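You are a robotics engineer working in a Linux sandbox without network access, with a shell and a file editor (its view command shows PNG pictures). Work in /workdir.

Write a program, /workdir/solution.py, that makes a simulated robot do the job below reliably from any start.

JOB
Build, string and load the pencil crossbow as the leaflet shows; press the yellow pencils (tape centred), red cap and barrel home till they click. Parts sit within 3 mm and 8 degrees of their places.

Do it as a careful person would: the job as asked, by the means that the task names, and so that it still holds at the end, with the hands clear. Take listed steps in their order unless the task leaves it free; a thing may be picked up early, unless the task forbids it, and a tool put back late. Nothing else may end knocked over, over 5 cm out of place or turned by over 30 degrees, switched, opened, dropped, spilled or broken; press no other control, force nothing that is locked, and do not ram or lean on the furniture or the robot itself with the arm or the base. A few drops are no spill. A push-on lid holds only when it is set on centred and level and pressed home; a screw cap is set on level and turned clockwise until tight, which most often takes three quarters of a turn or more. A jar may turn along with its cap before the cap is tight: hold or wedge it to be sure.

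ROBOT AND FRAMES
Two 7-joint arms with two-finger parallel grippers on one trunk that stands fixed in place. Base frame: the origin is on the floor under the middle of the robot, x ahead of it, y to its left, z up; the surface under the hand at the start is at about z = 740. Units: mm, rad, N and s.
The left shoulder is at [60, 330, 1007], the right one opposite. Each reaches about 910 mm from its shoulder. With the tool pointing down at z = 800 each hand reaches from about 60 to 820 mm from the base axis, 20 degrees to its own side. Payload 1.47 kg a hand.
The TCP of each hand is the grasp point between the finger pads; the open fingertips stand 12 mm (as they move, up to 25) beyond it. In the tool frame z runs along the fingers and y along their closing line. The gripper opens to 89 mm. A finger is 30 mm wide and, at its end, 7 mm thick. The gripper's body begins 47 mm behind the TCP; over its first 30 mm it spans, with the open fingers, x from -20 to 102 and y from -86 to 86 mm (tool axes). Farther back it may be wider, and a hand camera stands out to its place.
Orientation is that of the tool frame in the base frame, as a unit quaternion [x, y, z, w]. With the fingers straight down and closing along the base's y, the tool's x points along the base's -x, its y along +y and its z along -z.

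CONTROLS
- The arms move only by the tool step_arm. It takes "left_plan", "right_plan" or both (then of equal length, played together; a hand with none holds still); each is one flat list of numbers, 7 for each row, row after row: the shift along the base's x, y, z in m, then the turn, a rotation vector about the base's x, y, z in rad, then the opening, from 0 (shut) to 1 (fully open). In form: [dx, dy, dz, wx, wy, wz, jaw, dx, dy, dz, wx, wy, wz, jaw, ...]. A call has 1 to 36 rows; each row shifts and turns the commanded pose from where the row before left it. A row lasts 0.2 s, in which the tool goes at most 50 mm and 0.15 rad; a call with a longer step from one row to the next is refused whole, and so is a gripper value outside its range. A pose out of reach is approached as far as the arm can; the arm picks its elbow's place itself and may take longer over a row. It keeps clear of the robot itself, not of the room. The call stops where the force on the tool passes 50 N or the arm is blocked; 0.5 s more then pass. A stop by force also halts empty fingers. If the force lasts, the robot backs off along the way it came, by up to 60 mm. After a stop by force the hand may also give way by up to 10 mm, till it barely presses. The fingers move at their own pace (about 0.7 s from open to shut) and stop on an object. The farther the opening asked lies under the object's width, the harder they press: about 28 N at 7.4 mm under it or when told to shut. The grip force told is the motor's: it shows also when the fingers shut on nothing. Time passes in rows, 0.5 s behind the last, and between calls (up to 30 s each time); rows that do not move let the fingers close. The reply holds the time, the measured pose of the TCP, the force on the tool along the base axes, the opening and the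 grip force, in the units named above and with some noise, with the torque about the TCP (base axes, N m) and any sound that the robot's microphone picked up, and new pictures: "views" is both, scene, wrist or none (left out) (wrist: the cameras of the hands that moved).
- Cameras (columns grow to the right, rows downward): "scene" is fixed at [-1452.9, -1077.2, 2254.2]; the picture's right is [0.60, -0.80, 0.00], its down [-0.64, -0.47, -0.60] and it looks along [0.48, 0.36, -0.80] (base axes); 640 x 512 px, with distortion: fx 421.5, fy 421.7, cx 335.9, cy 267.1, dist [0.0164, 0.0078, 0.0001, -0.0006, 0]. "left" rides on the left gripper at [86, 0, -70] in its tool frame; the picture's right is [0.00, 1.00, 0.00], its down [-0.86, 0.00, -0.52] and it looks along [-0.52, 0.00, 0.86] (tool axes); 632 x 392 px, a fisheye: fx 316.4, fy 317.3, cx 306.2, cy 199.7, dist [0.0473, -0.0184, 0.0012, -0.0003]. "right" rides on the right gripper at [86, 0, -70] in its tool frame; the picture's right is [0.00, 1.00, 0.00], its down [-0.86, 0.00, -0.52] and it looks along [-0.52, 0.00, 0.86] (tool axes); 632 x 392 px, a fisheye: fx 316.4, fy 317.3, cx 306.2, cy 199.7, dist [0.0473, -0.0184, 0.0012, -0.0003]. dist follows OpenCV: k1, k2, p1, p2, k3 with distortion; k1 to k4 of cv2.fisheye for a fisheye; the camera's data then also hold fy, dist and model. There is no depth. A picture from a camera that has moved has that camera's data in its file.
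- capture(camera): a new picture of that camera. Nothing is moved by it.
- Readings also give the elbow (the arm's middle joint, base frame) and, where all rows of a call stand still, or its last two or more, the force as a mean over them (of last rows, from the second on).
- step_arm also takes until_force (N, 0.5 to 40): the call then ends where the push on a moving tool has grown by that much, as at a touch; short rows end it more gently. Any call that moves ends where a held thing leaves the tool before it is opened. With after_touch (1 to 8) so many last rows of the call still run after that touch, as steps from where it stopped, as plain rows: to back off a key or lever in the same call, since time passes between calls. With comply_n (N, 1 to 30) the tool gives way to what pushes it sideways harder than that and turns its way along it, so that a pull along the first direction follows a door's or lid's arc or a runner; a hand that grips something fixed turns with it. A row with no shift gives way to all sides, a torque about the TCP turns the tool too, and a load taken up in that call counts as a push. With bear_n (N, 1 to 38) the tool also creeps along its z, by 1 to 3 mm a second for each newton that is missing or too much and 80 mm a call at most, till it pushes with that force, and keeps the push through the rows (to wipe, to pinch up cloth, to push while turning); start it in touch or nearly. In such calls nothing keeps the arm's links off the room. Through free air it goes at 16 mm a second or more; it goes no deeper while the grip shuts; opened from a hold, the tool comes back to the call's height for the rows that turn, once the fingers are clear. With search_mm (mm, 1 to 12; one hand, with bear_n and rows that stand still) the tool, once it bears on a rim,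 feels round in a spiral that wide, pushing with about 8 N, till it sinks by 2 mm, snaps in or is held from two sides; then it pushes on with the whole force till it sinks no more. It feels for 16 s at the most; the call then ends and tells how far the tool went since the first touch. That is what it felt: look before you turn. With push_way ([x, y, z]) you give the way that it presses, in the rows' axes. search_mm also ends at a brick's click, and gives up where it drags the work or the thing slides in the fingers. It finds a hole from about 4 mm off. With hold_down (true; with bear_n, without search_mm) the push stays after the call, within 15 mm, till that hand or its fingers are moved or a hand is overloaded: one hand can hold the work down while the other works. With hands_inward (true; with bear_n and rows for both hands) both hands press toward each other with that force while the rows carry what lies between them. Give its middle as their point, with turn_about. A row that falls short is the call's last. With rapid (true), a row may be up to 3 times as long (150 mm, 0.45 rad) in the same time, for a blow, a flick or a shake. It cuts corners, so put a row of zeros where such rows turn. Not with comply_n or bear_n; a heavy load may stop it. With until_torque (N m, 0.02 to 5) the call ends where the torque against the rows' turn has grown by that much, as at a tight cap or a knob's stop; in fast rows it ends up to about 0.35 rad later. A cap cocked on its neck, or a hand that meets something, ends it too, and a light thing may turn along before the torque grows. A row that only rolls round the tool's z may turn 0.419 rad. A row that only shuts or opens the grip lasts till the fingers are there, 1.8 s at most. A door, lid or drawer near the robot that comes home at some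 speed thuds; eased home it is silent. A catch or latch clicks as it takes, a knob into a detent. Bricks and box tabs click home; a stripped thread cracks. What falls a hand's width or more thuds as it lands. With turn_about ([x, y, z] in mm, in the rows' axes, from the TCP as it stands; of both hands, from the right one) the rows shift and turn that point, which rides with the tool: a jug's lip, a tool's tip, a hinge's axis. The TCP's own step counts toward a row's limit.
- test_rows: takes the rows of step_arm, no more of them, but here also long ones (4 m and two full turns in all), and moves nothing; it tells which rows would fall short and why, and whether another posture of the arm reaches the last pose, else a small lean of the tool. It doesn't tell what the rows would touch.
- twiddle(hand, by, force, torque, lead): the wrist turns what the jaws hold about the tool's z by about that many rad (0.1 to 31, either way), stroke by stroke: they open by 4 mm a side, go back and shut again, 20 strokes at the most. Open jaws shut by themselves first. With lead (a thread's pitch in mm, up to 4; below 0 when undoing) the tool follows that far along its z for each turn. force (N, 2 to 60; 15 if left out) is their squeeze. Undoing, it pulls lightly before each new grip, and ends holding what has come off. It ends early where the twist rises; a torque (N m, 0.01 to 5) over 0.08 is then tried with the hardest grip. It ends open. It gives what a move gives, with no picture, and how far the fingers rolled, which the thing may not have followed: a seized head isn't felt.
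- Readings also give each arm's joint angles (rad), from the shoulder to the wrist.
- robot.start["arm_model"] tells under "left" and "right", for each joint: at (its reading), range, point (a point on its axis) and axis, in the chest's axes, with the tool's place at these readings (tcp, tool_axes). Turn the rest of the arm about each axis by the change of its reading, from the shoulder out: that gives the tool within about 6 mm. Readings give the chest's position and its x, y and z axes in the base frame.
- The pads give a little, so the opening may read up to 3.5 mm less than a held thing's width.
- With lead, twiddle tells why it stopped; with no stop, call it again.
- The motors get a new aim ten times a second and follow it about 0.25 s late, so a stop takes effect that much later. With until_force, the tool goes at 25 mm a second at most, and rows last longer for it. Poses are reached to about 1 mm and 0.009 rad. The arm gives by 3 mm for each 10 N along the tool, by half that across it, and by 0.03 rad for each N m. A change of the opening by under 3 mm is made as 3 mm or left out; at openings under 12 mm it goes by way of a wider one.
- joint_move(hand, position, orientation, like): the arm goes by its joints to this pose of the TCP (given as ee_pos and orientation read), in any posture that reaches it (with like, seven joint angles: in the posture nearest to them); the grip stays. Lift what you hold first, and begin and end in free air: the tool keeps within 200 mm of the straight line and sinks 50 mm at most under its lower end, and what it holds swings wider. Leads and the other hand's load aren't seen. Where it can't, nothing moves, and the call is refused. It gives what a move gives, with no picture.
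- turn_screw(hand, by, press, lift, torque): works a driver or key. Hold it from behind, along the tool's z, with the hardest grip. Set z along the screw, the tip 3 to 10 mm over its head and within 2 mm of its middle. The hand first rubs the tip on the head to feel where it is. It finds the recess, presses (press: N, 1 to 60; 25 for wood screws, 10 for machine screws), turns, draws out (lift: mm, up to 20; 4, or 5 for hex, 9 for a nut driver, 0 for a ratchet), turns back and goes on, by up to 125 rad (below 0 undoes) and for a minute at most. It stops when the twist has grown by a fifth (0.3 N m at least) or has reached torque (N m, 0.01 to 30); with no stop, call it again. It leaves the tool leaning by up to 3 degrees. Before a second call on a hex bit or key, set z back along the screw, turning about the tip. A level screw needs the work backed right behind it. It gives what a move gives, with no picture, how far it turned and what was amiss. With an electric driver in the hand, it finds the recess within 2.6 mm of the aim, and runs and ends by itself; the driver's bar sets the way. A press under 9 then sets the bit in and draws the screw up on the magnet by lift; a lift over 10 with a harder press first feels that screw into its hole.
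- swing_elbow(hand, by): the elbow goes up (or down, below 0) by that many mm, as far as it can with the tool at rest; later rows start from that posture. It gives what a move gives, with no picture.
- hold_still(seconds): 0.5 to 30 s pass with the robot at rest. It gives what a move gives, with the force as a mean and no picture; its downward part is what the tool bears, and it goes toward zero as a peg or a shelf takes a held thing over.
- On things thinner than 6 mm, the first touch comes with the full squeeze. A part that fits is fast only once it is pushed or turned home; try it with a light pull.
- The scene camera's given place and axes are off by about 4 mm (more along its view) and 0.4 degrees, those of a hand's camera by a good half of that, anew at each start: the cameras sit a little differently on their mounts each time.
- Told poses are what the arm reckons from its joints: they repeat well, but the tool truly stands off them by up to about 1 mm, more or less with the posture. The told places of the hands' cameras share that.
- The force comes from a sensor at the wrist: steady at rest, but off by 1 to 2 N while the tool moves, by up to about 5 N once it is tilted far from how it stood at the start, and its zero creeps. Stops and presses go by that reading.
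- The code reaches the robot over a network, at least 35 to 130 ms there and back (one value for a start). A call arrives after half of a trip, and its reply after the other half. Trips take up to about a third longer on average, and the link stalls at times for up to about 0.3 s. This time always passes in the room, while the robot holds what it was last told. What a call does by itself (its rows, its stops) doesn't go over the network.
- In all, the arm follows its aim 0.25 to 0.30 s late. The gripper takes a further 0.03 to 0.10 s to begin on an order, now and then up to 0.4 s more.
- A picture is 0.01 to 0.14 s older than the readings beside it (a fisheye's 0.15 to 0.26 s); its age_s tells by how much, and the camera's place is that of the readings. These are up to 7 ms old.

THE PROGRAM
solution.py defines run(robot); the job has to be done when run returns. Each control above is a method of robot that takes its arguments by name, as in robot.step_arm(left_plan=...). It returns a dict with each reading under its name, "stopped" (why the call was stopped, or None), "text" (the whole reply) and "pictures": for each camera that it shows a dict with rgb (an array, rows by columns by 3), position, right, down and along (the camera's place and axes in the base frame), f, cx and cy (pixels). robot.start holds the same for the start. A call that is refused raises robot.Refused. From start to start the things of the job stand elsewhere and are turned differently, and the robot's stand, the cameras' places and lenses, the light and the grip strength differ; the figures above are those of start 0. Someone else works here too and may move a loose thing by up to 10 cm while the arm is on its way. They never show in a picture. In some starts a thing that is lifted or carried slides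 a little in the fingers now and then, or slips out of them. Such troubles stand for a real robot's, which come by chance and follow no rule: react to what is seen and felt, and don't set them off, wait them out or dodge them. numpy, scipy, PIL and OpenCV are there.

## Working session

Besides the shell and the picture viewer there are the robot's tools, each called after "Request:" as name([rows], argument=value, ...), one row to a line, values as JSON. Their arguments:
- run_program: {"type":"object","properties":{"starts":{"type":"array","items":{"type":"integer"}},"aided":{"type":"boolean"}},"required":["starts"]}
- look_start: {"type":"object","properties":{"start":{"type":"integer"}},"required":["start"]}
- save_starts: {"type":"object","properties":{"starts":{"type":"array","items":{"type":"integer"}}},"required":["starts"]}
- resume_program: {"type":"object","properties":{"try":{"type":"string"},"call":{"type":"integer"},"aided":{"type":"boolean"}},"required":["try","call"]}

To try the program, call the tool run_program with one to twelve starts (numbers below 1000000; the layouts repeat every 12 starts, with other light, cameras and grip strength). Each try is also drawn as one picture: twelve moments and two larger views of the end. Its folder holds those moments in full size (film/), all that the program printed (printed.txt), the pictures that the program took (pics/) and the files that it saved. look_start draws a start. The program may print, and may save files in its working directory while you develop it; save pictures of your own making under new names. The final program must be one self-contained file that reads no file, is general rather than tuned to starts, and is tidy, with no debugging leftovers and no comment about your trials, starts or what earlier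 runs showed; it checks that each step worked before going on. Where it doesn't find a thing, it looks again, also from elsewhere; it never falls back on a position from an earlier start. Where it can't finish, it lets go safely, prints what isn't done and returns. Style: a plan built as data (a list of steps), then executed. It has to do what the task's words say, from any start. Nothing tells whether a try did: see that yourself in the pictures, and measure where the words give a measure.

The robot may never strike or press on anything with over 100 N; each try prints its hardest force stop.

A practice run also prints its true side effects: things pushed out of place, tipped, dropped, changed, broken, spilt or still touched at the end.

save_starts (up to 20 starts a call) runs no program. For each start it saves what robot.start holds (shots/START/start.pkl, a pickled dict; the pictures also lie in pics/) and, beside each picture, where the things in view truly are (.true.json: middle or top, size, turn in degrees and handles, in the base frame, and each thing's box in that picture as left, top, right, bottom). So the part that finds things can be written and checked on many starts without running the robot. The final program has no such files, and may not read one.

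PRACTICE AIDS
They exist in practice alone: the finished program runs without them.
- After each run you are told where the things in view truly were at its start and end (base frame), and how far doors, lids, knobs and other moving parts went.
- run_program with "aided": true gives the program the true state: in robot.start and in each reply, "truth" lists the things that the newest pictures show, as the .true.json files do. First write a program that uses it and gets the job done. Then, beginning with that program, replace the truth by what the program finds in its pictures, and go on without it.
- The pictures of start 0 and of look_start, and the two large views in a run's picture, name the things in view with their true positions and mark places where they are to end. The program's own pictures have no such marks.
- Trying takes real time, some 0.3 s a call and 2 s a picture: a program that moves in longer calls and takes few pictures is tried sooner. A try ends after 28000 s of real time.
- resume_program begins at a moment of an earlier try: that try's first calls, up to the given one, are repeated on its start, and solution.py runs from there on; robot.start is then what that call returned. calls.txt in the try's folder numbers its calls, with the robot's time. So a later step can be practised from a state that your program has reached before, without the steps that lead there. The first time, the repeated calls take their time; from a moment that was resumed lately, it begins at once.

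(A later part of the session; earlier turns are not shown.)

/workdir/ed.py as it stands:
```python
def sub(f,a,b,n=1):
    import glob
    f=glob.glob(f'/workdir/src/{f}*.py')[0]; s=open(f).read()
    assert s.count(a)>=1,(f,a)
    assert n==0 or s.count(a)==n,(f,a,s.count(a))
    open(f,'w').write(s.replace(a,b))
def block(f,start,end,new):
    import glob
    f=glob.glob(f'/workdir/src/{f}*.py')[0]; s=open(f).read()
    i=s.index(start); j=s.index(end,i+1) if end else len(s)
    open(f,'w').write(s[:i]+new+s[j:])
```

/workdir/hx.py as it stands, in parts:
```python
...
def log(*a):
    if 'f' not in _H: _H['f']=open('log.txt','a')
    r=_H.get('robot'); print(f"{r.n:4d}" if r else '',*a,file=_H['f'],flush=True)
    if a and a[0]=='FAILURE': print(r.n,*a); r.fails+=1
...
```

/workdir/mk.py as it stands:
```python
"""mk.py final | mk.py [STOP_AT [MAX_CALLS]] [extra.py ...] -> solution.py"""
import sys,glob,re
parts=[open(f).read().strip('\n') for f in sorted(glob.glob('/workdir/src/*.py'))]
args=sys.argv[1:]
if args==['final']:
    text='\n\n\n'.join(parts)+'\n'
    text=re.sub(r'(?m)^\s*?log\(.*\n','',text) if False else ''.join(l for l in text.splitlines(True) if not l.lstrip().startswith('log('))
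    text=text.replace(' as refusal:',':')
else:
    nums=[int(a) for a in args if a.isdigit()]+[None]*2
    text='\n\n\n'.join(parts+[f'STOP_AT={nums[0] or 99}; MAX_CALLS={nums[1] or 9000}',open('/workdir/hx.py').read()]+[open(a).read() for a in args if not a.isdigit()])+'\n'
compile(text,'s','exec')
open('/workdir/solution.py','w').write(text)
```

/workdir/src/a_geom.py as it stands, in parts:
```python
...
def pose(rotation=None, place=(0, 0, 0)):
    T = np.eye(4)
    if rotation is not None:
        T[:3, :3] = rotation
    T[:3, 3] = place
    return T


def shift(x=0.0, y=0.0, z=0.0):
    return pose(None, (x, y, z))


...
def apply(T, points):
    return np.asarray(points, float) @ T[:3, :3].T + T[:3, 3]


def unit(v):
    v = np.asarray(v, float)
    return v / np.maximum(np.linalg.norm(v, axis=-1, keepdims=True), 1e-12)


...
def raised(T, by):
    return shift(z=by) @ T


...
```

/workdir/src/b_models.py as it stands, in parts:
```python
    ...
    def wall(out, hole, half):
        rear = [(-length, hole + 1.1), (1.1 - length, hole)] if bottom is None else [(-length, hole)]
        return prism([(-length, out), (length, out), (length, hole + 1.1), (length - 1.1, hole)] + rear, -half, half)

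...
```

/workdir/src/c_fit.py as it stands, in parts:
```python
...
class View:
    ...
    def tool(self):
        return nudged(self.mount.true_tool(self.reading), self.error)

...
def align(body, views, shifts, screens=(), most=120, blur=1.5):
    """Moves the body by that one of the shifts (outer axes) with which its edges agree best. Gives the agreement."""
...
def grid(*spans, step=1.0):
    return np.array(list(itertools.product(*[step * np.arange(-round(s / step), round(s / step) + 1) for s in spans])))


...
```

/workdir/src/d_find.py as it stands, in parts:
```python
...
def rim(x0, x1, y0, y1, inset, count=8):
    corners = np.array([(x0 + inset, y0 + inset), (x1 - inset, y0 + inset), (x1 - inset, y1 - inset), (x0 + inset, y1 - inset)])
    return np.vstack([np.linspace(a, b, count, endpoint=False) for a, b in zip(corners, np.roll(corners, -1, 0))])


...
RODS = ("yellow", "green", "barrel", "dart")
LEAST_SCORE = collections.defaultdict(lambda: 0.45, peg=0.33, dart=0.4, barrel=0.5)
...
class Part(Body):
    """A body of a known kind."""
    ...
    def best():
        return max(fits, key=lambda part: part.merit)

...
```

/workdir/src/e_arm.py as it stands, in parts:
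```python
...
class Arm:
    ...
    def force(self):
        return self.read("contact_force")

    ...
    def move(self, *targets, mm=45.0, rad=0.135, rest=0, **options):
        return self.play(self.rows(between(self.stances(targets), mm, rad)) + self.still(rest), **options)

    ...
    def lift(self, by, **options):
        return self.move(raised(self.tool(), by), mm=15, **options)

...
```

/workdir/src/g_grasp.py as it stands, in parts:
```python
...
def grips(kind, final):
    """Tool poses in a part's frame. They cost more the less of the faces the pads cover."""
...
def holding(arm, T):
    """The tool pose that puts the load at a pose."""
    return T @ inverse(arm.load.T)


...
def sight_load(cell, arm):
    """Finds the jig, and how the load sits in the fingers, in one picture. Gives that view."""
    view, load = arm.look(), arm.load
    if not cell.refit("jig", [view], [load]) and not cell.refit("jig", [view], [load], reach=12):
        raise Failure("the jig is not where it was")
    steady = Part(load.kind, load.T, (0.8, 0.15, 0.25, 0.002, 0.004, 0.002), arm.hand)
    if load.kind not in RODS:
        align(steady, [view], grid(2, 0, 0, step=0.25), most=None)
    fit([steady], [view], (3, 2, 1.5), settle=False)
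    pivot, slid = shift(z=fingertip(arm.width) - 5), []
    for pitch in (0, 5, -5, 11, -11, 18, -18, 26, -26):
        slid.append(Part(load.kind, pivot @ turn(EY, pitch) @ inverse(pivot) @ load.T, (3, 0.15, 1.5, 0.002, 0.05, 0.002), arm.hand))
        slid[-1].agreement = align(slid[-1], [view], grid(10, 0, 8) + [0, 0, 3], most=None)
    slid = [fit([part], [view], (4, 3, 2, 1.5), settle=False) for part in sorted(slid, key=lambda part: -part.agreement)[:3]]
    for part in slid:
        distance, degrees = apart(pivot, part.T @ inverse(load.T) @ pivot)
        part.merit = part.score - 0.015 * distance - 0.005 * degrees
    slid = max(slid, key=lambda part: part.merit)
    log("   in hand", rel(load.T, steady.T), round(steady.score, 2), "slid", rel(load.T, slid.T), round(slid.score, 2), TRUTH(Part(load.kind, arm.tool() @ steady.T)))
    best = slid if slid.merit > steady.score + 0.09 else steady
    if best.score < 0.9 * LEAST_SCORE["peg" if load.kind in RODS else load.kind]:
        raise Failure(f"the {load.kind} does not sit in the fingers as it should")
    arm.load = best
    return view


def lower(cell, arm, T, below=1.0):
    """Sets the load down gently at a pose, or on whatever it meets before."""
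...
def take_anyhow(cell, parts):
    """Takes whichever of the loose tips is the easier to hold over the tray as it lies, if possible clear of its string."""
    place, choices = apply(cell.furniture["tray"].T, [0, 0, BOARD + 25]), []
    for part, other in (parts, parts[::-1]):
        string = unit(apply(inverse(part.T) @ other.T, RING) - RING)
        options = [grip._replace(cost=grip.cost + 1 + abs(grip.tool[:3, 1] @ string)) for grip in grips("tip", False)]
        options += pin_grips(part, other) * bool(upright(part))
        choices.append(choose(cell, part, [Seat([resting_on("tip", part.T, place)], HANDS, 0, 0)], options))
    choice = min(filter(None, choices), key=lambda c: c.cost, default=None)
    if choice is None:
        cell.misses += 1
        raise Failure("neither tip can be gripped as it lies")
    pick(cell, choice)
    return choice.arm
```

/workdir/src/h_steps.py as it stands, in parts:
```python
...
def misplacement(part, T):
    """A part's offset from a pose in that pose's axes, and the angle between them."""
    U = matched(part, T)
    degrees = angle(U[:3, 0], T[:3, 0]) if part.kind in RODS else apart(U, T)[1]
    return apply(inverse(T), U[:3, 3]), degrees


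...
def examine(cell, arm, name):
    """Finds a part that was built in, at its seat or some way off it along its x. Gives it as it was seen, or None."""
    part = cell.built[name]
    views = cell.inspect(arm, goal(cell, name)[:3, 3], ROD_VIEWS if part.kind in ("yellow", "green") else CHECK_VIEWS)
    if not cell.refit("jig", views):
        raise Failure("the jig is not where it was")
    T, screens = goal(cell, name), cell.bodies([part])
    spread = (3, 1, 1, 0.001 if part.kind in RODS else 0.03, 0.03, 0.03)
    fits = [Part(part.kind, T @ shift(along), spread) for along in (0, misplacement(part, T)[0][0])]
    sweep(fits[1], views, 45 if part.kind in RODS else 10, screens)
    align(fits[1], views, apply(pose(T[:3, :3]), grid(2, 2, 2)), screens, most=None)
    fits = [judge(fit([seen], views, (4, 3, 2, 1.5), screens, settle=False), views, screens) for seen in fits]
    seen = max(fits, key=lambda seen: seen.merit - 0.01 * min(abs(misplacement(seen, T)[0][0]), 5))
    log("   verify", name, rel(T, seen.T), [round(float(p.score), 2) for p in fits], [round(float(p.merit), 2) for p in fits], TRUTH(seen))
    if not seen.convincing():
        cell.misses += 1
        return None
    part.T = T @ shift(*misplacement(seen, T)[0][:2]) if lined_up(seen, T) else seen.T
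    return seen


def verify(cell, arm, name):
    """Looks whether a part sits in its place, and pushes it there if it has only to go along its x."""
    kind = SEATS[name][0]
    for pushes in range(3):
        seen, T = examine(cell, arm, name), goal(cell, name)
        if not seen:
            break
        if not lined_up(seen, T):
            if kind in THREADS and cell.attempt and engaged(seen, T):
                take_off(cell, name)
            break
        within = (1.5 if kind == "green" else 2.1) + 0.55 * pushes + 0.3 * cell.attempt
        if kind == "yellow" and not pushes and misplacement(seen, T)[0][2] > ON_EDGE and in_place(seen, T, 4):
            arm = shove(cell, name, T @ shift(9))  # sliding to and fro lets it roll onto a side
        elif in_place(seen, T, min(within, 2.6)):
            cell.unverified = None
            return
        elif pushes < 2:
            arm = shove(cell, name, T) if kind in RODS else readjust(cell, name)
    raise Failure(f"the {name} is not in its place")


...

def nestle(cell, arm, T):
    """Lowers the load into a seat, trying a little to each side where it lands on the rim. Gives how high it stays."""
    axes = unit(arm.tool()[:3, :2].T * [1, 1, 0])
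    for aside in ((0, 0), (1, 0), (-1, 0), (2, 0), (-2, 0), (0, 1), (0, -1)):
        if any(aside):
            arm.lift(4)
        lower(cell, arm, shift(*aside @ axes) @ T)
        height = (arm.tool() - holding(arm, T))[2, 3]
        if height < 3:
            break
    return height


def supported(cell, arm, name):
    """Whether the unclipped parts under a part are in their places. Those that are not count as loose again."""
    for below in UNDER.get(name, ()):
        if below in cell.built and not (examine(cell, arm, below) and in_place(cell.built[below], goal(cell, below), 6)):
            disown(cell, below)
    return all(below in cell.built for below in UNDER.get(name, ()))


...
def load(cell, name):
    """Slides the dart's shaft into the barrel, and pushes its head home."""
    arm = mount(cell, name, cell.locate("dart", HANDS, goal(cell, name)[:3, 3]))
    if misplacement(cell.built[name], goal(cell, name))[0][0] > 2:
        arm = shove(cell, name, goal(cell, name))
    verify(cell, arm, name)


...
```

```bash
cd /workdir; cp -r src bak/src_k2; cat > q.py <<'EOF'
from ed import *
# tips: shun the grip that closes over the mouth
sub('g','''        options = [grip._replace(cost=grip.cost + 1 + abs(grip.tool[:3, 1] @ string)) for grip in grips("tip", False)]
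''','''        # A finger across the mouth squashes the tip, and may drive the string through its wall.
        options = [grip._replace(cost=grip.cost + 1 + abs(grip.tool[:3, 1] @ string) + 3 * abs(grip.tool[0, 1]))
                   for grip in grips("tip", False)]
''')
sub('g','''    if best.score < 0.9 * LEAST_SCORE["peg" if load.kind in RODS else load.kind]:''',
'''    if best.score < (0.24 if load.kind in RODS else 0.9 * LEAST_SCORE[load.kind]):''')
block('h','def nestle','def supported','''def nestle(cell, arm, T):
    """Lowers the load into a seat, trying a little to each side where it lands on the rim. Gives how high it stays."""
    def height():
        return (arm.tool() - holding(arm, T))[2, 3]

    axes = unit(arm.tool()[:3, :2].T * [1, 1, 0])
    for aside in ((0, 0), (1, 0), (-1, 0), (2, 0), (-2, 0), (0, 1), (0, -1)):
        if any(aside):
            arm.lift(4)
        seat = shift(*aside @ axes) @ T
        lower(cell, arm, seat)
        if 2.5 < height() < 5.5 and arm.load.kind not in RODS:
            arm.move(holding(arm, raised(seat, 1)), mm=0.6, until_force=4)
            log("   pushed on", height(), arm.force())
        if height() < 3.3:
            break
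    return height()


''')
sub('h','''    align(fits[1], views, apply(pose(T[:3, :3]), grid(2, 2, 2)), screens, most=None)
''','''    align(fits[1], views, apply(pose(T[:3, :3]), grid(2, 2, 2)), screens, most=None)
    along = misplacement(fits[1], T)[0][0]
    fits += [Part(part.kind, shift(*-along * T[:3, 0]) @ fits[1].T, spread)] * bool(abs(along) > 2.5)
''')
sub('h','''        within = (1.5 if kind == "green" else 2.1)''','''        within = (1.5 if kind in ("green", "band") else 2.1)''')
EOF
python q.py; grep -n "LEAST_SCORE\b" src/*.py | head; grep -h "verify .*band" runs/03[12]_*/log.txt | sed 's/  */ /g' | cut -c1-170 | head -120
```

```text
src/d_find.py:195:LEAST_SCORE = collections.defaultdict(lambda: 0.45, peg=0.33, dart=0.4, barrel=0.5)
src/d_find.py:210:        return self.plausible and self.score > LEAST_SCORE[self.kind]
src/d_find.py:339:        if best().score < LEAST_SCORE[kind] + 0.2:
src/g_grasp.py:225:    if best.score < (0.24 if load.kind in RODS else 0.9 * LEAST_SCORE[load.kind]):
 508 verify right band [-0.15 0.19 -0.1 -0.13 0.73 0.23] [0.84, 0.85] [1.69, 1.69] ERR [ 0.57 -0.24 0.49] true yaw 86.0 tilt 0
 592 verify left band [-0.96 0.25 -0.1 0.03 0.58 -0.11] [0.8, 0.8] [1.58, 1.58] ERR [0.11 0.67 0.51] true yaw -94.0 tilt 0
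 933 verify right band [-0.28 0.07 0.16 -0.29 -0.92 0.35] [0.82, 0.82] [1.61, 1.61] ERR [-0.5 0.41 0.75] true yaw 86.0 tilt 0
1071 verify left band [-1.13 0.01 -0.19 -0.04 0.8 -0.02] [0.79, 0.78] [1.54, 1.53] ERR [-0.91 -0.2 0.42] true yaw -94.0 tilt 0
 581 verify right band [ 0.67 -0.12 0.36 -0.21 -0.61 0.07] [0.79, 0.79] [1.55, 1.55] ERR [-0.47 0.25 0.95] true yaw -91.0 tilt 0
 666 verify left band [-1.73 -0.05 -0.17 -0.2 0.84 1.2 ] [0.6, 0.8] [1.36, 1.59] ERR [-0.38 -0.4 0.44] true yaw -91.0 tilt 0
 999 verify right band [ 0.4 -0.06 -0.02 -0.17 1.09 -0.01] [0.85, 0.85] [1.68, 1.69] ERR [0.44 0.34 0.57] true yaw -93.0 tilt 0
1121 verify left band [-1.69 0.05 -0.17 -0.32 1.37 0.63] [0.54, 0.77] [1.16, 1.51] ERR [0.14 0.7 0.44] true yaw -92.0 tilt 0
 535 verify right band [-0.03 -0.15 0.21 -0.18 -1.01 0.22] [0.74, 0.74] [1.49, 1.49] ERR [-0.37 -0.03 0.81] true yaw -92.0 tilt 0
 618 verify left band [-0.98 0.03 -0.06 0.15 0.4 0.1 ] [0.81, 0.81] [1.61, 1.62] ERR [-0.55 0.02 0.54] true yaw -93.0 tilt 0
 972 verify right band [ 0.07 0.09 -0.05 -0.11 0.83 0.68] [0.81, 0.81] [1.65, 1.65] ERR [-0.51 -0.37 0.55] true yaw -92.0 tilt 0
1315 verify left band [-0.97 -0.17 -0.24 -0.03 1.38 -0.29] [0.8, 0.8] [1.56, 1.56] ERR [-0.1 -0.13 0.36] true yaw -93.0 tilt 0
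 507 verify right band [ 0.64 -0.05 0.18 -0.05 -0.92 -0.01] [0.76, 0.76] [1.5, 1.5] ERR [-0.77 0.23 0.77] true yaw -76.0 tilt 0
 591 verify left band [0.17 0.27 0. 0.05 0.69 0.25] [0.84, 0.84] [1.65, 1.65] ERR [-0.35 0.57 0.59] true yaw 104.0 tilt 0
 961 verify right band [ 0.76 -0.23 0.15 0.04 -1.1 0.35] [0.78, 0.77] [1.54, 1.54] ERR [-0.77 0.22 0.73] true yaw -76.0 tilt 0
1097 verify left band [ 0.16 0.27 -0.05 0.16 1.05 -0.02] [0.82, 0.82] [1.57, 1.57] ERR [-0.58 0.06 0.54] true yaw 104.0 tilt 0
 546 verify right band [ 0.73 -0.07 0.12 -0.14 -1.15 -0.06] [0.76, 0.75] [1.5, 1.49] ERR [0.39 0.86 0.71] true yaw 85.0 tilt 0
 627 verify left band [-1.03 0.07 -0.01 0.11 0.44 0.12] [0.8, 0.79] [1.58, 1.57] ERR [0.2 0.44 0.59] true yaw -95.0 tilt 0
 962 verify right band [ 0.75 -0.32 0.16 -0.04 -0.74 -0.27] [0.77, 0.77] [1.54, 1.54] ERR [0.16 0.64 0.74] true yaw 85.0 tilt 0
1093 verify left band [-0.94 0.09 0.03 -0.04 0.68 0.23] [0.74, 0.74] [1.47, 1.47] ERR [0.3 0.62 0.63] true yaw -94.0 tilt 0
 536 verify right band [ 1.37 -0.02 0.13 -0.04 -1.02 0.1 ] [0.76, 0.76] [1.52, 1.52] ERR [-0.56 -0.13 0.71] true yaw -89.0 tilt 0
 621 verify left band [-0.21 0.31 -0.18 0.14 1.38 0.06] [0.82, 0.82] [1.62, 1.62] ERR [-0.63 0.39 0.41] true yaw 91.0 tilt 0
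 984 verify right band [ 1.3 0.14 0.11 -0.03 -0.81 -0.07] [0.78, 0.77] [1.54, 1.54] ERR [-0.73 -0.01 0.69] true yaw -89.0 tilt 0
1112 verify left band [-0.1 0.25 -0.26 0.22 0.89 -0.36] [0.8, 0.8] [1.54, 1.55] ERR [-0.54 0.38 0.33] true yaw 91.0 tilt 0
 791 verify right band [ 0.78 -0.14 0.24 -0.03 -1.28 0.21] [0.78, 0.78] [1.53, 1.53] ERR [-0.48 -0.5 0.82] true yaw 89.0 tilt 0
 876 verify left band [-2.01 -0.16 -0.02 0.19 0.64 1.53] [0.53, 0.82] [1.15, 1.61] ERR [ 0.35 -0.18 0.59] true yaw -91.0 tilt 0
1205 verify right band [ 0.97 0.07 -0.1 0.07 0.77 -0.24] [0.84, 0.84] [1.67, 1.67] ERR [ 0.45 -0.3 0.49] true yaw 87.0 tilt 0
1329 verify left band [-1.69 0.12 -0.16 -0.1 0.75 1.02] [0.5, 0.78] [1.12, 1.52] ERR [-0.28 -0.44 0.45] true yaw -91.0 tilt 0
 512 verify right band [ 0.5 -0.32 0.37 -0.11 -0.64 -0.5 ] [0.73, 0.73] [1.47, 1.47] ERR [-0.79 0.33 0.97] true yaw -86.0 tilt 180
 642 verify left band [-16.69 -0.4 0.11 -0.1 0.08 1.32] [0.17, 0.71] [0.58, 1.48] ERR [0.33 0.27 0.72] true yaw -86.0 tilt 0
 681 verify left band [-0.61 0.31 -0.09 0.06 0.37 -0.11] [0.77, 0.77] [1.54, 1.54] ERR [-0.74 0.01 0.52] true yaw -87.0 tilt 0
1461 verify right band [ 0.46 -0.02 0.26 -0.12 -0.49 0.61] [0.75, 0.75] [1.51, 1.51] ERR [-0.5 -0.23 0.86] true yaw -87.0 tilt 180
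1587 verify left band [-0.65 0.29 -0.14 -0.11 0.49 -0.51] [0.74, 0.74] [1.48, 1.48] ERR [-0.23 -0.24 0.47] true yaw -88.0 tilt 0
 911 verify right band [ 1.27 -0.07 0.19 0.17 -0.93 -0.05] [0.78, 0.78] [1.54, 1.54] ERR [0.07 0.69 0.77] true yaw -97.0 tilt 0
 996 verify left band [-0.06 -0.1 -0.09 -0.18 0.51 1.27] [0.79, 0.79] [1.58, 1.58] ERR [-0.71 0.13 0.52] true yaw -97.0 tilt 0
1388 verify right band [ 1.63 -0.16 -0.07 0.1 0.47 0.36] [0.53, 0.83] [1.32, 1.67] ERR [-0.28 -0.03 0.51] true yaw -98.0 tilt 0
1548 verify left band [-0.11 -0.01 -0.1 -0.22 0.69 1.02] [0.75, 0.75] [1.48, 1.49] ERR [0.26 0.07 0.51] true yaw -97.0 tilt 0
 546 verify right band [ 1.84 -0.17 0.26 -0.55 -0.47 0.27] [0.45, 0.73] [1.06, 1.47] ERR [-0.84 -0.36 0.86] true yaw -82.0 tilt 0
 633 verify left band [-0.28 -0.12 -0.2 -0.3 0.51 1.67] [0.81, 0.81] [1.61, 1.61] ERR [-0.09 0.08 0.41] true yaw -82.0 tilt 0
 965 verify right band [ 1.79 -0.26 0.18 -0.17 -1.17 -0.26] [0.52, 0.75] [1.16, 1.51] ERR [-0.35 -0.6 0.77] true yaw -84.0 tilt 0
1092 verify left band [-0.37 0.02 -0.22 -0.15 1.27 1.04] [0.8, 0.8] [1.55, 1.55] ERR [-0.27 0.1 0.39] true yaw -83.0 tilt 0
 541 verify right band [ 1.56 -0.02 0.28 -0.49 -1.34 0.18] [0.68, 0.75] [1.41, 1.49] ERR [-0. -0.07 0.87] true yaw -88.0 tilt 0
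 623 verify left band [-0.25 0.06 -0.1 0.16 0.82 -0.01] [0.79, 0.79] [1.58, 1.58] ERR [-0.22 -0.35 0.49] true yaw 92.0 tilt 0
1007 verify right band [ 1.56 -0. -0.03 0.05 0.42 -0.44] [0.86, 0.87] [1.71, 1.72] ERR [-0.39 -0.55 0.56] true yaw -89.0 tilt 0
1301 verify left band [-0.1 -0.05 -0.19 0.1 0.98 -0.38] [0.75, 0.76] [1.49, 1.49] ERR [-0.46 -0.09 0.4 ] true yaw 92.0 tilt 0
 560 verify right band [ 0.32 0.37 0.03 0.05 0.38 -0.1 ] [0.83, 0.83] [1.67, 1.67] ERR [-0.23 -0.68 0.63] true yaw 90.0 tilt 0
 675 verify left band [-0.36 0.01 -0.16 0.41 0.52 0.27] [0.78, 0.78] [1.56, 1.56] ERR [-1.04 -0.76 0.44] true yaw -91.0 tilt 0
1012 verify right band [0.21 0.18 0.02 0.09 0.56 0.28] [0.82, 0.82] [1.66, 1.66] ERR [ 0.19 -1.13 0.62] true yaw 90.0 tilt 0
1612 verify left band [-0.18 0.22 -0.26 0.43 0.44 -0.39] [0.78, 0.78] [1.52, 1.52] ERR [-0.37 -0.52 0.34] true yaw -91.0 tilt 0
 751 verify right band [ 0.42 0.05 -0.04 -0.09 0.64 0.11] [0.86, 0.86] [1.69, 1.69] 
 830 verify left band [-0.18 -0.02 0.05 0.03 0.92 0.17] [0.79, 0.79] [1.57, 1.57] 
1175 verify right band [ 0.41 -0. 0.19 -0.06 -0.77 0.23] [0.73, 0.73] [1.49, 1.49] 
1307 verify left band [-0.08 0.05 -0.06 0.25 1.47 0.24] [0.76, 0.76] [1.51, 1.51] 
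 500 verify right band [ 0.82 -0.07 0.14 -0.12 -0.84 0.08] [0.74, 0.73] [1.47, 1.47] 
 586 verify left band [ 0.07 0.13 -0.04 0.03 0.99 0.28] [0.8, 0.8] [1.6, 1.6] 
 909 verify right band [ 0.85 0.09 0.18 -0.14 -1.19 0.16] [0.82, 0.82] [1.59, 1.6] 
1046 verify left band [ 0.08 0.22 -0.01 -0.03 0.89 0.11] [0.8, 0.8] [1.54, 1.54] 
 733 verify right band [-0.47 -0.24 0.28 -0.22 -0.68 0.01] [0.77, 0.78] [1.55, 1.55] 
 821 verify left band [-0.09 -0.1 -0.13 0.23 0.73 0.65] [0.8, 0.8] [1.59, 1.6] 
1182 verify right band [-0.38 -0.22 0.15 -0.37 -1.09 -0.15] [0.81, 0.81] [1.6, 1.6] 
1313 verify left band [-0.23 0.02 -0.28 0.08 0.93 0.58] [0.79, 0.79] [1.53, 1.53] 
 562 verify right band [ 0.89 -0.06 0.27 0.09 -1.21 0.16] [0.74, 0.74] [1.48, 1.48] 
 650 verify left band [-0.19 -0.02 -0.12 0.04 0.19 1.24] [0.83, 0.83] [1.63, 1.63] 
1035 verify right band [ 0.9 0.12 0.25 -0.08 -0.5 -0.06] [0.79, 0.8] [1.56, 1.56] 
1163 verify left band [-0.11 0.05 -0.32 -0.14 0.68 1.3 ] [0.79, 0.79] [1.55, 1.55] 
 517 verify right band [-0.02 -0.09 -0.04 -0.1 0.63 0.33] [0.84, 0.84] [1.67, 1.67] 
 599 verify left band [-1.11 -0.12 -0.18 -0.15 0.32 -0.24] [0.82, 0.82] [1.62, 1.62] 
 940 verify right band [-0.11 -0.26 0.2 -0.04 -0.7 -0.37] [0.81, 0.81] [1.61, 1.61] 
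1101 verify left band [-1.22 -0.17 -0.19 0.01 0.98 -0.25] [0.8, 0.8] [1.56, 1.57] 
 591 verify right band [-0.07 -0.15 0.24 -0.59 -0.47 0.14] [0.71, 0.71] [1.45, 1.45] 
 672 verify left band [-0.26 -0.37 -0.21 -0.32 0.6 0.22] [0.78, 0.77] [1.57, 1.56] 
1039 verify right band [ 0.08 -0.28 0.29 -0.07 -0.81 0.15] [0.74, 0.74] [1.5, 1.5] 
1178 verify left band [-0.19 -0.35 -0.34 0.11 0.36 -0.1 ] [0.73, 0.73] [1.49, 1.48] 
 673 verify right band [ 0.75 0.15 -0.18 0.04 0.56 -0.3 ] [0.86, 0.86] [1.7, 1.7] 
 757 verify left band [-0.65 0.09 -0.1 0.1 0.13 0.35] [0.79, 0.79] [1.59, 1.59] 
1084 verify right band [ 0.74 0.22 -0.17 0.23 0.32 -0.59] [0.85, 0.85] [1.69, 1.69] 
1214 verify left band [-0.74 0.25 -0.16 0.09 0.8 0.03] [0.76, 0.76] [1.51, 1.5] 
 514 verify right band [ 1.06 0.01 0.23 -0.36 -0.98 -0.05] [0.75, 0.75] [1.49, 1.5] 
 590 verify left band [-25.56 0.49 0.25 -0.01 -0.14 -0.14] [0.15, 0.73] [0.56, 1.52] 
 631 verify left band [-2.32 0.06 -0.03 0.06 0.67 0.22] [0.46, 0.81] [1.06, 1.59] 
 506 verify right band [ 0.06 -0.01 0.18 0.47 -0.31 -0.41] [0.75, 0.75] [1.51, 1.51] 
 654 verify left band [-0.08 -0.1 -0.06 0.55 -0.01 0.14] [0.8, 0.8] [1.63, 1.63] 
1041 verify right band [-0.08 -0.12 -0.07 0.22 0.17 -0.84] [0.83, 0.83] [1.68, 1.68] 
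1176 verify left band [-0.25 -0.33 -0.29 -0.14 0.97 -0.24] [0.79, 0.79] [1.55, 1.55] 
 576 verify right band [ 1. -0.13 0.13 0.06 -0.85 -0. ] [0.79, 0.79] [1.55, 1.54] 
 662 verify left band [-1.59 0.33 0.06 0.24 -0.32 -0.65] [0.5, 0.79] [1.11, 1.61] 
 990 verify right band [ 1.03 -0.31 0.03 0.15 -1.07 -0. ] [0.81, 0.81] [1.6, 1.59] 
1121 verify left band [-2.71 -0.05 -0.27 0.09 1.55 0.2 ] [0.52, 0.79] [1.11, 1.54] 
1127 verify left band [-2.75 0.03 -0.43 -0.58 0.37 0.38] [0.59, 0.79] [1.2, 1.58] 
1174 verify left band [-2.69 -0.14 -0.08 -0.19 0.38 -0.09] [0.55, 0.84] [1.14, 1.66] 
1209 verify left band [-0.36 0.14 -0.17 0.14 -0.59 -0.32] [0.76, 0.77] [1.57, 1.57] 
1709 verify left band [-0.22 0.02 0.03 -0.28 0.39 0.48] [0.8, 0.8] [1.55, 1.55] 
 536 verify right band [ 0.69 -0.32 0.23 -0.12 -0.65 0.4 ] [0.75, 0.75] [1.5, 1.49] 
 622 verify left band [-0.05 -0.13 -0.01 0.06 0.4 0.29] [0.81, 0.82] [1.6, 1.6] 
1054 verify right band [ 0.73 -0.4 -0.09 0.2 0.81 0.39] [0.83, 0.83] [1.66, 1.66] 
1190 verify left band [-0.02 0.01 -0.17 0.19 0.84 0.08] [0.76, 0.76] [1.51, 1.51] 
 531 verify right band [ 1.45 -0.18 -0.07 0. 0.3 0.4 ] [0.83, 0.84] [1.68, 1.68] 
 612 verify left band [-1. 0.02 -0.06 0.12 0.67 -0.38] [0.79, 0.79] [1.59, 1.59] 
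 943 verify right band [ 1.46 -0.29 -0.08 0.15 0.23 0.01] [0.85, 0.85] [1.69, 1.69] 
1068 verify left band [-0.93 -0.01 -0.12 0.18 0.68 -0.05] [0.78, 0.78] [1.52, 1.52] 
```

```bash
cd /workdir; export OMP_NUM_THREADS=1; python mk.py 99 2600; (timeout 500 python dry.py -v from=12 7 2>&1 | grep -E "STEP|choose|FAIL|done|Stopped|built" | cut -c1-220 | head -40)
```

```text
STEP straighten right tip 0 0.0
   choose tip 12520 3028 48 23 right cost 2.43 w 23 open 30.0 drop 0.0 tip [7.07 0.   2.83] lean 1>1 yaw -126>-126 seatcost 0.0
   choose tip 12520 4132 512 10 right cost 3.86 w 13.4 open 24.4 drop 0.0 tip [ 2.55 -4.36  0.  ] lean 3>3 yaw -175>-175 seatcost 0.0
STEP lay barrel 0 0.0
   choose barrel 1440 840 145 70 left cost 1.79 w 8 open 19 drop 6.0 tip [ 0.   0.  -3.5] lean 0>0 yaw 174>95 seatcost 0.0
STEP press barrel 0 0.0
STEP first_tip right tip 0 0.0
   choose tip 4188 1085 13 2 right cost 1.80 w 23 open 34 drop 0.0 tip [ 0.  0. -4.] lean 0>0 yaw -135>5 seatcost 0.0
STEP confirm right band 0 0.0
STEP second_tip left tip 0 0.0
   choose tip 168 336 1 1 left cost 1.45 w 6.2 open 17.2 drop 0.0 tip [-5.45 -0.   13.99] lean 0>0 yaw 77>-99 seatcost 0.0
   choose tip 4188 704 38 3 right cost 2.06 w 23 open 34 drop 0.0 tip [ 0.  0. -1.] lean 0>0 yaw -95>-175 seatcost 0.0
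STEP confirm left band 0 0.0
STEP check_string left tip 0 0.0
STEP load dart 0 0.0
   choose dart 480 140 1 1 left cost 0.38 w 3 open 14 drop 0.0 tip [-19.   0.  -5.] lean 0>0 yaw 174>-85 seatcost 0.0
STEP confirm right tip 0 0.0
STEP confirm peg 0 0.0
```

```bash
cd /workdir; cat hx.py; cat mk.py; for r in runs/032_* runs/031_*; do echo "== $r"; grep -A14 "STEP straighten" $r/log.txt | grep -E "choose tip|picked|studied tip" | sed 's/  */ /g' | cut -c1-230 | head -5; done
```

```text
import pickle, time, os, sys, traceback
np.set_printoptions(suppress=True,precision=2,linewidth=170)
NAMES={'saddle':'cross saddle','cap':'cross cap','tip':'string tip','band':'wound band','peg':'banded clothes peg','yellow':'taped pencil','green':'stock pencil','barrel':'short barrel','dart':'eraser-tipped dart'}
_H={}
def log(*a):
    if 'f' not in _H: _H['f']=open('log.txt','a')
    r=_H.get('robot'); print(f"{r.n:4d}" if r else '',*a,file=_H['f'],flush=True)
    if a and a[0]=='FAILURE': print(r.n,*a); r.fails+=1
MAX_FAILS=7
def rel(A,B):
    d=twist_between(np.eye(4),inverse(A)@B); return np.r_[d[:3],np.degrees(d[3:])]
def TRUTH(part):
    r=_H.get('robot'); ts=[t for t in (r.lasttruth if r else []) if NAMES[part.kind] in t['name']]
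    if not ts: return ''
    t=min(ts,key=lambda t:np.linalg.norm(np.array(t['centre'])-part.middle()))
    return f"ERR {part.middle()-t['centre']} true yaw {t.get('yaw')} tilt {t.get('tilt')}"
def DESCRIBE(c):
    if c is None: return None
    U=c.T@c.grip.tool; V=c.seat.poses[-1]@c.grip.tool
    return f"{c.arm.hand} cost {c.cost:.2f} w {c.grip.width} open {c.opening} drop {c.drop} tip {apply(c.grip.tool,[0,0,fingertip(c.grip.width)])} lean {angle(U[:3,2],-EZ):.0f}>{angle(V[:3,2],-EZ):.0f} yaw {stance(U)[6]:.0f}>{stance(V)[6]:.0f} seatcost {c.seat.cost:.1f}"
def WHERE():
    return '>'.join(f.name for f in traceback.extract_tb(sys.exc_info()[2])[1:])
class Proxy:
    def __init__(s,r,n=0): s.r=r; s.n=n; s.start=r.start; s.Refused=r.Refused; s.lasttruth=[]; s.fails=0; s.note(r.start); s.times=collections.Counter(); s.clock=r.start['clock']
    def note(s,rep):
        if rep.get('truth'): s.lasttruth=rep['truth']
    def __getattr__(s,k):
        f=getattr(s.r,k)
        def g(**kw):
            if s.n>MAX_CALLS or s.fails>MAX_FAILS: raise Enough()
            s.n+=1; rep=f(**kw); s.note(rep)
            if k!='capture' and k!='test_rows':
                extra={a:b for a,b in rep.items() if not a.startswith(('left_','right_','chest','stopped in','stops so')) and 'joints allow' not in a and a not in('text','pictures','truth','clock') and b is not None}
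                if 'by as much' in extra.get('stopped',''): del extra['stopped']
                if extra: log('   #',rep['clock'],str(extra)[:300])
            if k=='test_rows' and 'every row' not in rep['text']: log('   #',rep['text'][:200])
            return rep
        return g
_look=Arm.look
def look(self):
    v=_look(self); n=_H['robot'].n; tag=sys._getframe(1).f_code.co_name
    if tag=='inspect': tag=sys._getframe(2).f_code.co_name
    pickle.dump(dict(hand=v.hand,told=v.mount.told,merr=v.mount.error,wood=v.mount.wood,rgb=v.rgb,focal=v.focal,middle=v.middle,dist=v.dist,reading=v.reading,error=v.error,opening=v.opening,truth=_H['robot'].lasttruth,
        bodies=[(b.kind,b.T) for b in _H['cell'].bodies()],load=self.load and (self.load.kind,self.load.T)),open(f'k_{n:04d}_{tag.replace("_","")}.pkl','wb'))
    return v
Arm.look=look
class _P(pickle.Pickler):
    def persistent_id(s,o):
        if isinstance(o,Shape): return ('shape',[k for k,v in SHAPES.items() if v is o][0])
        if isinstance(o,Proxy): return ('robot',0)
        if o is _Cell: return ('class','_Cell')
        if isinstance(o,type) and globals().get(o.__name__) is o: return ('class',o.__name__)
        if o is _H['cell'].rig.reply: return ('reply',0)
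class _U(pickle.Unpickler):
    def persistent_load(s,p):
        return SHAPES[p[1]] if p[0]=='shape' else _H['robot'] if p[0]=='robot' else _H['robot'].start if p[0]=='reply' else globals()[p[1]]
_perform=perform
def perform(cell,action,name):
    k=PLAN.index((action,name)); r=_H['robot']
    if k<_H['first']: return None
    if k>=STOP_AT: return 'dev stop'
    if k>_H['first']:
        _P(open(f'cp_{k:02d}.pkl','wb')).dump((cell,r.n,k,{h:cell.rig.reply[h] for h in cell.rig.reply if h not in('pictures',)})); log('CHECKPOINT',k,'cpu',round(time.process_time()),'rss',__import__('resource').getrusage(0).ru_maxrss//1024,time.strftime('%H:%M'))
    return _perform(cell,action,name)
ATTEMPTS=5
class Enough(BaseException): pass
_Cell=Cell; _run=run
def run(robot):
    global Cell
    r=_H['robot']=Proxy(robot); _H['first']=0
    if robot.start['clock']>1:
        _H['cell']=None; cell,r.n,_H['first'],reply=min((_U(open(f,'rb')).load() for f in open('/workdir/resume.txt').read().split()),key=lambda c:abs(c[3]['clock']-robot.start['clock']))
        cell.rig.reply=dict(reply,**robot.start)
    else: cell=_Cell(r,[kind for kind,_ in SEATS.values()])
    _H['cell']=cell; Cell=lambda *a:cell
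    try: _run(r)
    except Enough: print('enough'); log('ENOUGH')
    except Exception:
        log(traceback.format_exc()); print(traceback.format_exc()[-700:])
    log('END',cell.rig.reply['clock'],'cpu',round(time.process_time())); print('calls',r.n,'cpu',round(time.process_time()))
"""mk.py final | mk.py [STOP_AT [MAX_CALLS]] [extra.py ...] -> solution.py"""
import sys,glob,re
parts=[open(f).read().strip('\n') for f in sorted(glob.glob('/workdir/src/*.py'))]
args=sys.argv[1:]
if args==['final']:
    text='\n\n\n'.join(parts)+'\n'
    text=re.sub(r'(?m)^\s*?log\(.*\n','',text) if False else ''.join(l for l in text.splitlines(True) if not l.lstrip().startswith('log('))
    text=text.replace(' as refusal:',':')
else:
    nums=[int(a) for a in args if a.isdigit()]+[None]*2
    text='\n\n\n'.join(parts+[f'STOP_AT={nums[0] or 99}; MAX_CALLS={nums[1] or 9000}',open('/workdir/hx.py').read()]+[open(a).read() for a in args if not a.isdigit()])+'\n'
compile(text,'s','exec')
open('/workdir/solution.py','w').write(text)
== runs/032_start156
 929 studied tip [328.52 37.87 751.7 ] tilt 90.5 yaw 121.2 0.62 
== runs/032_start157
 687 studied tip [ 564.81 -116.32 764.33] tilt 3.6 yaw -19.3 0.73 
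 696 studied tip [ 590.8 -126.27 763.28] tilt 0.0 yaw 172.1 0.78 
== runs/032_start158
 955 studied tip [ 657.23 -321.91 750.78] tilt 123.8 yaw 30.8 0.73 
 964 studied tip [ 646.09 -376.29 748.23] tilt 135.1 yaw 37.1 0.8 
== runs/032_start159
 815 studied tip [ 523.34 -111.38 763.02] tilt 0.0 yaw 145.9 0.73 
 824 studied tip [ 586.91 -168.97 756.66] tilt 134.8 yaw -71.6 0.62 
 824 choose tip 12688 4327 1 1 right cost 0.01 w 6.2 open 17.2 drop 0.0 tip [-5.45 0. 13.99] lean 0>0 yaw -38>-38 seatcost 0.0
 824 choose tip 12520 3741 1 1 right cost 2.04 w 23 open 34.0 drop 0.0 tip [4.95 0. 4.95] lean 0>0 yaw 109>109 seatcost 0.0
 835 picked [-0.04 0.24 0.01 0. -0. 0.13] opening 5.5 width 6.2 force [0. 0.4 0.2]
== runs/032_start160
 700 studied tip [405.19 -11.34 752.06] tilt 90.0 yaw 92.1 0.75 
 714 studied tip [552.11 13.33 751.23] tilt 90.5 yaw -154.0 0.71 
 714 choose tip 12520 4591 130 106 left cost 2.77 w 23 open 30.0 drop 0.0 tip [ 0. -7. 0.] lean 0>0 yaw -178>-178 seatcost 0.0
 714 choose tip 12520 4000 1 1 right cost 1.89 w 23 open 34.0 drop 0.0 tip [-7. 0. -0.] lean 1>1 yaw -156>-156 seatcost 0.0
 730 picked [-0.47 -0.08 -0.65 0.18 -0.38 0.12] opening 23.2 width 23 force [0. 0.1 1.2]
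== runs/032_start161
 815 studied tip [551.84 -72.83 753.01] tilt 90.0 yaw -8.4 0.73 
== runs/032_start162
 860 studied tip [ 354.21 -103.14 760.82] tilt 90.1 yaw 108.9 0.85 
 869 studied tip [ 355.03 -234.56 763.2 ] tilt 0.0 yaw -141.0 0.79 
 869 choose tip 12520 4439 11 1 left cost 2.37 w 23 open 34.0 drop 0.0 tip [7. 0. 0.] lean 0>0 yaw 42>42 seatcost 0.0
 869 choose tip 12688 4388 1 1 right cost 0.02 w 6.2 open 17.2 drop 0.0 tip [-5.45 -0. 13.99] lean 0>0 yaw 96>96 seatcost 0.0
== runs/032_start163
 727 studied tip [546.62 49.76 748.18] tilt 135.6 yaw -126.7 0.71 
 761 studied tip [546.62 49.59 748.4 ] tilt 135.6 yaw -126.9 0.72 
== runs/032_start164
 755 studied tip [ 330.42 -241.72 757.35] tilt 131.3 yaw 30.7 0.75 
 764 studied tip [ 312.86 -250.74 764.3 ] tilt 7.2 yaw -122.8 0.72 
== runs/032_start165
 765 studied tip [ 552.37 -238.33 763.23] tilt 0.0 yaw 151.5 0.81 
 774 studied tip [ 650.81 -226.88 751.7 ] tilt 89.8 yaw 49.9 0.83 
 774 choose tip 12688 3330 1 1 right cost 0.12 w 6.2 open 17.2 drop 0.0 tip [-5.45 0. 13.99] lean 0>0 yaw -164>-164 seatcost 0.0
 774 choose tip 12520 2376 44 1 right cost 2.66 w 23 open 34.0 drop 0.0 tip [7. 0. 0.] lean 0>0 yaw -75>-75 seatcost 0.0
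 785 picked [ 0.02 0.35 -0.07 -0.02 0.11 0.25] opening 5.5 width 6.2 force [ 0. -0.3 -0.5]
== runs/032_start166
 763 studied tip [587.52 -69.42 763.56] tilt 0.0 yaw -23.4 0.65 
 772 studied tip [ 572.31 -158.47 763.01] tilt 0.0 yaw -99.5 0.8 
 772 choose tip 12688 4001 1 1 right cost 0.01 w 6.2 open 17.2 drop 0.0 tip [-5.45 0. 13.99] lean 0>0 yaw 84>84 seatcost 0.0
 772 choose tip 12688 3649 1 1 right cost 0.07 w 6.2 open 17.2 drop 0.0 tip [-5.45 -0. 13.99] lean 0>0 yaw 84>84 seatcost 0.0
 785 picked [ 0.23 -0.87 0.23 0. 0. -0.03] opening 4.1 width 6.2 force [0. 0.1 0.3]
== runs/032_start167
 708 studied tip [ 394.66 -106.5 764.45] tilt 3.8 yaw -137.9 0.77 
== runs/031_start144
 687 studied tip [332.86 23.75 751.86] tilt 90.0 yaw -174.6 0.73 ERR [-0.14 0.75 0.86] true yaw 16.0 tilt 90
== runs/031_start145
 772 studied tip [ 564.36 -116.06 764.01] tilt 3.5 yaw -19.2 0.74 ERR [-0.64 0.94 0.01] true yaw -109.0 tilt 4
 781 studied tip [ 590.53 -125.84 763.2 ] tilt 0.0 yaw 172.1 0.81 ERR [-0.47 0.16 0.2 ] true yaw 82.0 tilt 0
== runs/031_start146
 752 studied tip [ 657.39 -322.62 750.67] tilt 123.4 yaw 30.6 0.75 ERR [-0.61 0.38 0.67] true yaw 111.0 tilt 124
 761 studied tip [ 646.11 -376.91 748.18] tilt 134.3 yaw 37.0 0.8 ERR [0.11 0.09 0.18] true yaw 127.0 tilt 135
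== runs/031_start147
 693 studied tip [ 523.13 -112.23 763.01] tilt 0.0 yaw 146.0 0.78 ERR [0.13 0.77 0.01] true yaw 56.0 tilt 0
 702 studied tip [ 586.88 -169.73 756.61] tilt 135.6 yaw -71.3 0.64 ERR [-0.12 0.27 -0.39] true yaw 18.0 tilt 135
 702 choose tip 12688 4328 1 1 right cost 0.01 w 6.2 open 17.2 drop 0.0 tip [-5.45 -0. 13.99] lean 0>0 yaw 142>142 seatcost 0.0
 702 choose tip 12520 3681 1 1 right cost 2.05 w 23 open 34.0 drop 0.0 tip [4.95 0. 4.95] lean 1>1 yaw 109>109 seatcost 0.0
 715 picked [ 0.05 -0.19 -0.25 0.26 0.4 0.06] opening 5.5 width 6.2 force [-1.1 -0.8 -0.3]
== runs/031_start148
 728 studied tip [405.53 -10.54 751.86] tilt 89.9 yaw 92.1 0.76 ERR [-0.47 0.46 0.86] true yaw -111.0 tilt 90
 742 studied tip [552.66 14.14 751.29] tilt 90.3 yaw -135.9 0.74 ERR [0.66 1.14 0.29] true yaw -65.0 tilt 90
 742 choose tip 12520 4584 207 144 left cost 2.97 w 23 open 30.0 drop 0.0 tip [ 0. -7. -6.] lean 0>0 yaw -178>-178 seatcost 0.0
 742 choose tip 12520 3994 1 1 right cost 1.89 w 23 open 34.0 drop 0.0 tip [-7. 0. -0.] lean 0>0 yaw -156>-156 seatcost 0.0
 755 picked [ 0.11 -0.03 0.21 0.31 0.06 -0.04] opening 22.8 width 23 force [ 0.2 0.7 -0.5]
== runs/031_start149
 762 studied tip [551.91 -73.31 752.93] tilt 89.9 yaw -8.6 0.75 ERR [-0.09 0.69 -0.07] true yaw -10.0 tilt 90
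 771 studied tip [625.11 -80.49 751.51] tilt 89.9 yaw -172.3 0.84 ERR [-0.89 0.51 0.51] true yaw -23.0 tilt 90
== runs/031_start150
 979 studied tip [ 354.06 -103.56 761.24] tilt 89.8 yaw -117.4 0.81 ERR [0.06 0.44 1.24] true yaw 133.0 tilt 90
 988 studied tip [ 354.84 -234.91 763.03] tilt 0.4 yaw -140.7 0.83 ERR [-0.16 0.09 0.03] true yaw 129.0 tilt 0
 988 choose tip 12520 4447 11 1 left cost 2.37 w 23 open 34.0 drop 0.0 tip [7. 0. 0.] lean 0>0 yaw 43>43 seatcost 0.0
 988 choose tip 12688 4369 1 1 right cost 0.02 w 6.2 open 17.2 drop 0.0 tip [-5.45 -0. 13.99] lean 0>0 yaw 96>96 seatcost 0.0
1001 picked [ 0.61 0.32 0.65 -0.1 -0.4 0.25] opening 5.6 width 6.2 force [ 0.4 0.3 -0.5]
== runs/031_start151
 845 studied tip [546.4 50.37 747.97] tilt 135.6 yaw -126.6 0.66 ERR [-0.6 0.37 -0.03] true yaw -37.0 tilt 135
1281 studied tip [431.99 -88.64 763.11] tilt 0.0 yaw -62.4 0.73 ERR [-0.01 -0.64 0.11] true yaw -152.0 tilt 0
1292 studied tip [366.63 -12.51 763.36] tilt 0.0 yaw 169.1 0.78 ERR [-0.37 0.49 0.36] true yaw 79.0 tilt 0
== runs/031_start152
1095 studied tip [ 330.66 -241.66 757.85] tilt 135.6 yaw 30.6 0.6 ERR [-9.34 -5.66 -9.15] true yaw -149.0 tilt 47
1104 studied tip [ 313.01 -250.59 764.37] tilt 7.0 yaw -122.9 0.75 ERR [ 0.01 0.41 -0.63] true yaw 147.0 tilt 7
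== runs/031_start153
 738 studied tip [ 552.59 -238.87 763.57] tilt 0.0 yaw 151.4 0.73 ERR [-0.41 0.13 0.57] true yaw 61.0 tilt 0
 747 studied tip [ 650.91 -227.48 751.46] tilt 90.1 yaw -29.0 0.82 ERR [-0.09 -0.48 0.46] true yaw 15.0 tilt 90
 747 choose tip 12688 3324 1 1 right cost 0.11 w 6.2 open 17.2 drop 0.0 tip [-5.45 0. 13.99] lean 0>0 yaw -164>-164 seatcost 0.0
 747 choose tip 12520 2370 44 1 right cost 2.66 w 23 open 34.0 drop 0.0 tip [7. 0. 0.] lean 0>0 yaw 105>105 seatcost 0.0
 758 picked [-0.08 0.36 -0.24 -0.02 0.11 -0.19] opening 5.5 width 6.2 force [-0.3 -0.6 -0.4]
== runs/031_start154
 764 studied tip [587.65 -69.68 763.73] tilt 0.0 yaw -23.7 0.66 ERR [-0.35 0.32 0.73] true yaw -113.0 tilt 0
 773 studied tip [ 572.32 -158.88 762.91] tilt 0.0 yaw -99.6 0.78 ERR [-0.68 0.12 -0.09] true yaw 171.0 tilt 0
 773 choose tip 12688 4002 1 1 right cost 0.01 w 6.2 open 17.2 drop 0.0 tip [-5.45 -0. 13.99] lean 0>0 yaw -96>-96 seatcost 0.0
 773 choose tip 12688 3633 1 1 right cost 0.07 w 6.2 open 17.2 drop 0.0 tip [-5.45 -0. 13.99] lean 0>0 yaw 84>84 seatcost 0.0
 786 picked [-0.01 -0.14 0.58 -0.16 0.01 -0.1 ] opening 4.0 width 6.2 force [ 0.2 0.3 -0.2]
== runs/031_start155
 775 studied tip [ 394.71 -107.17 764.95] tilt 3.4 yaw -138.3 0.74 ERR [-0.29 -0.17 -0.05] true yaw 132.0 tilt 4
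```

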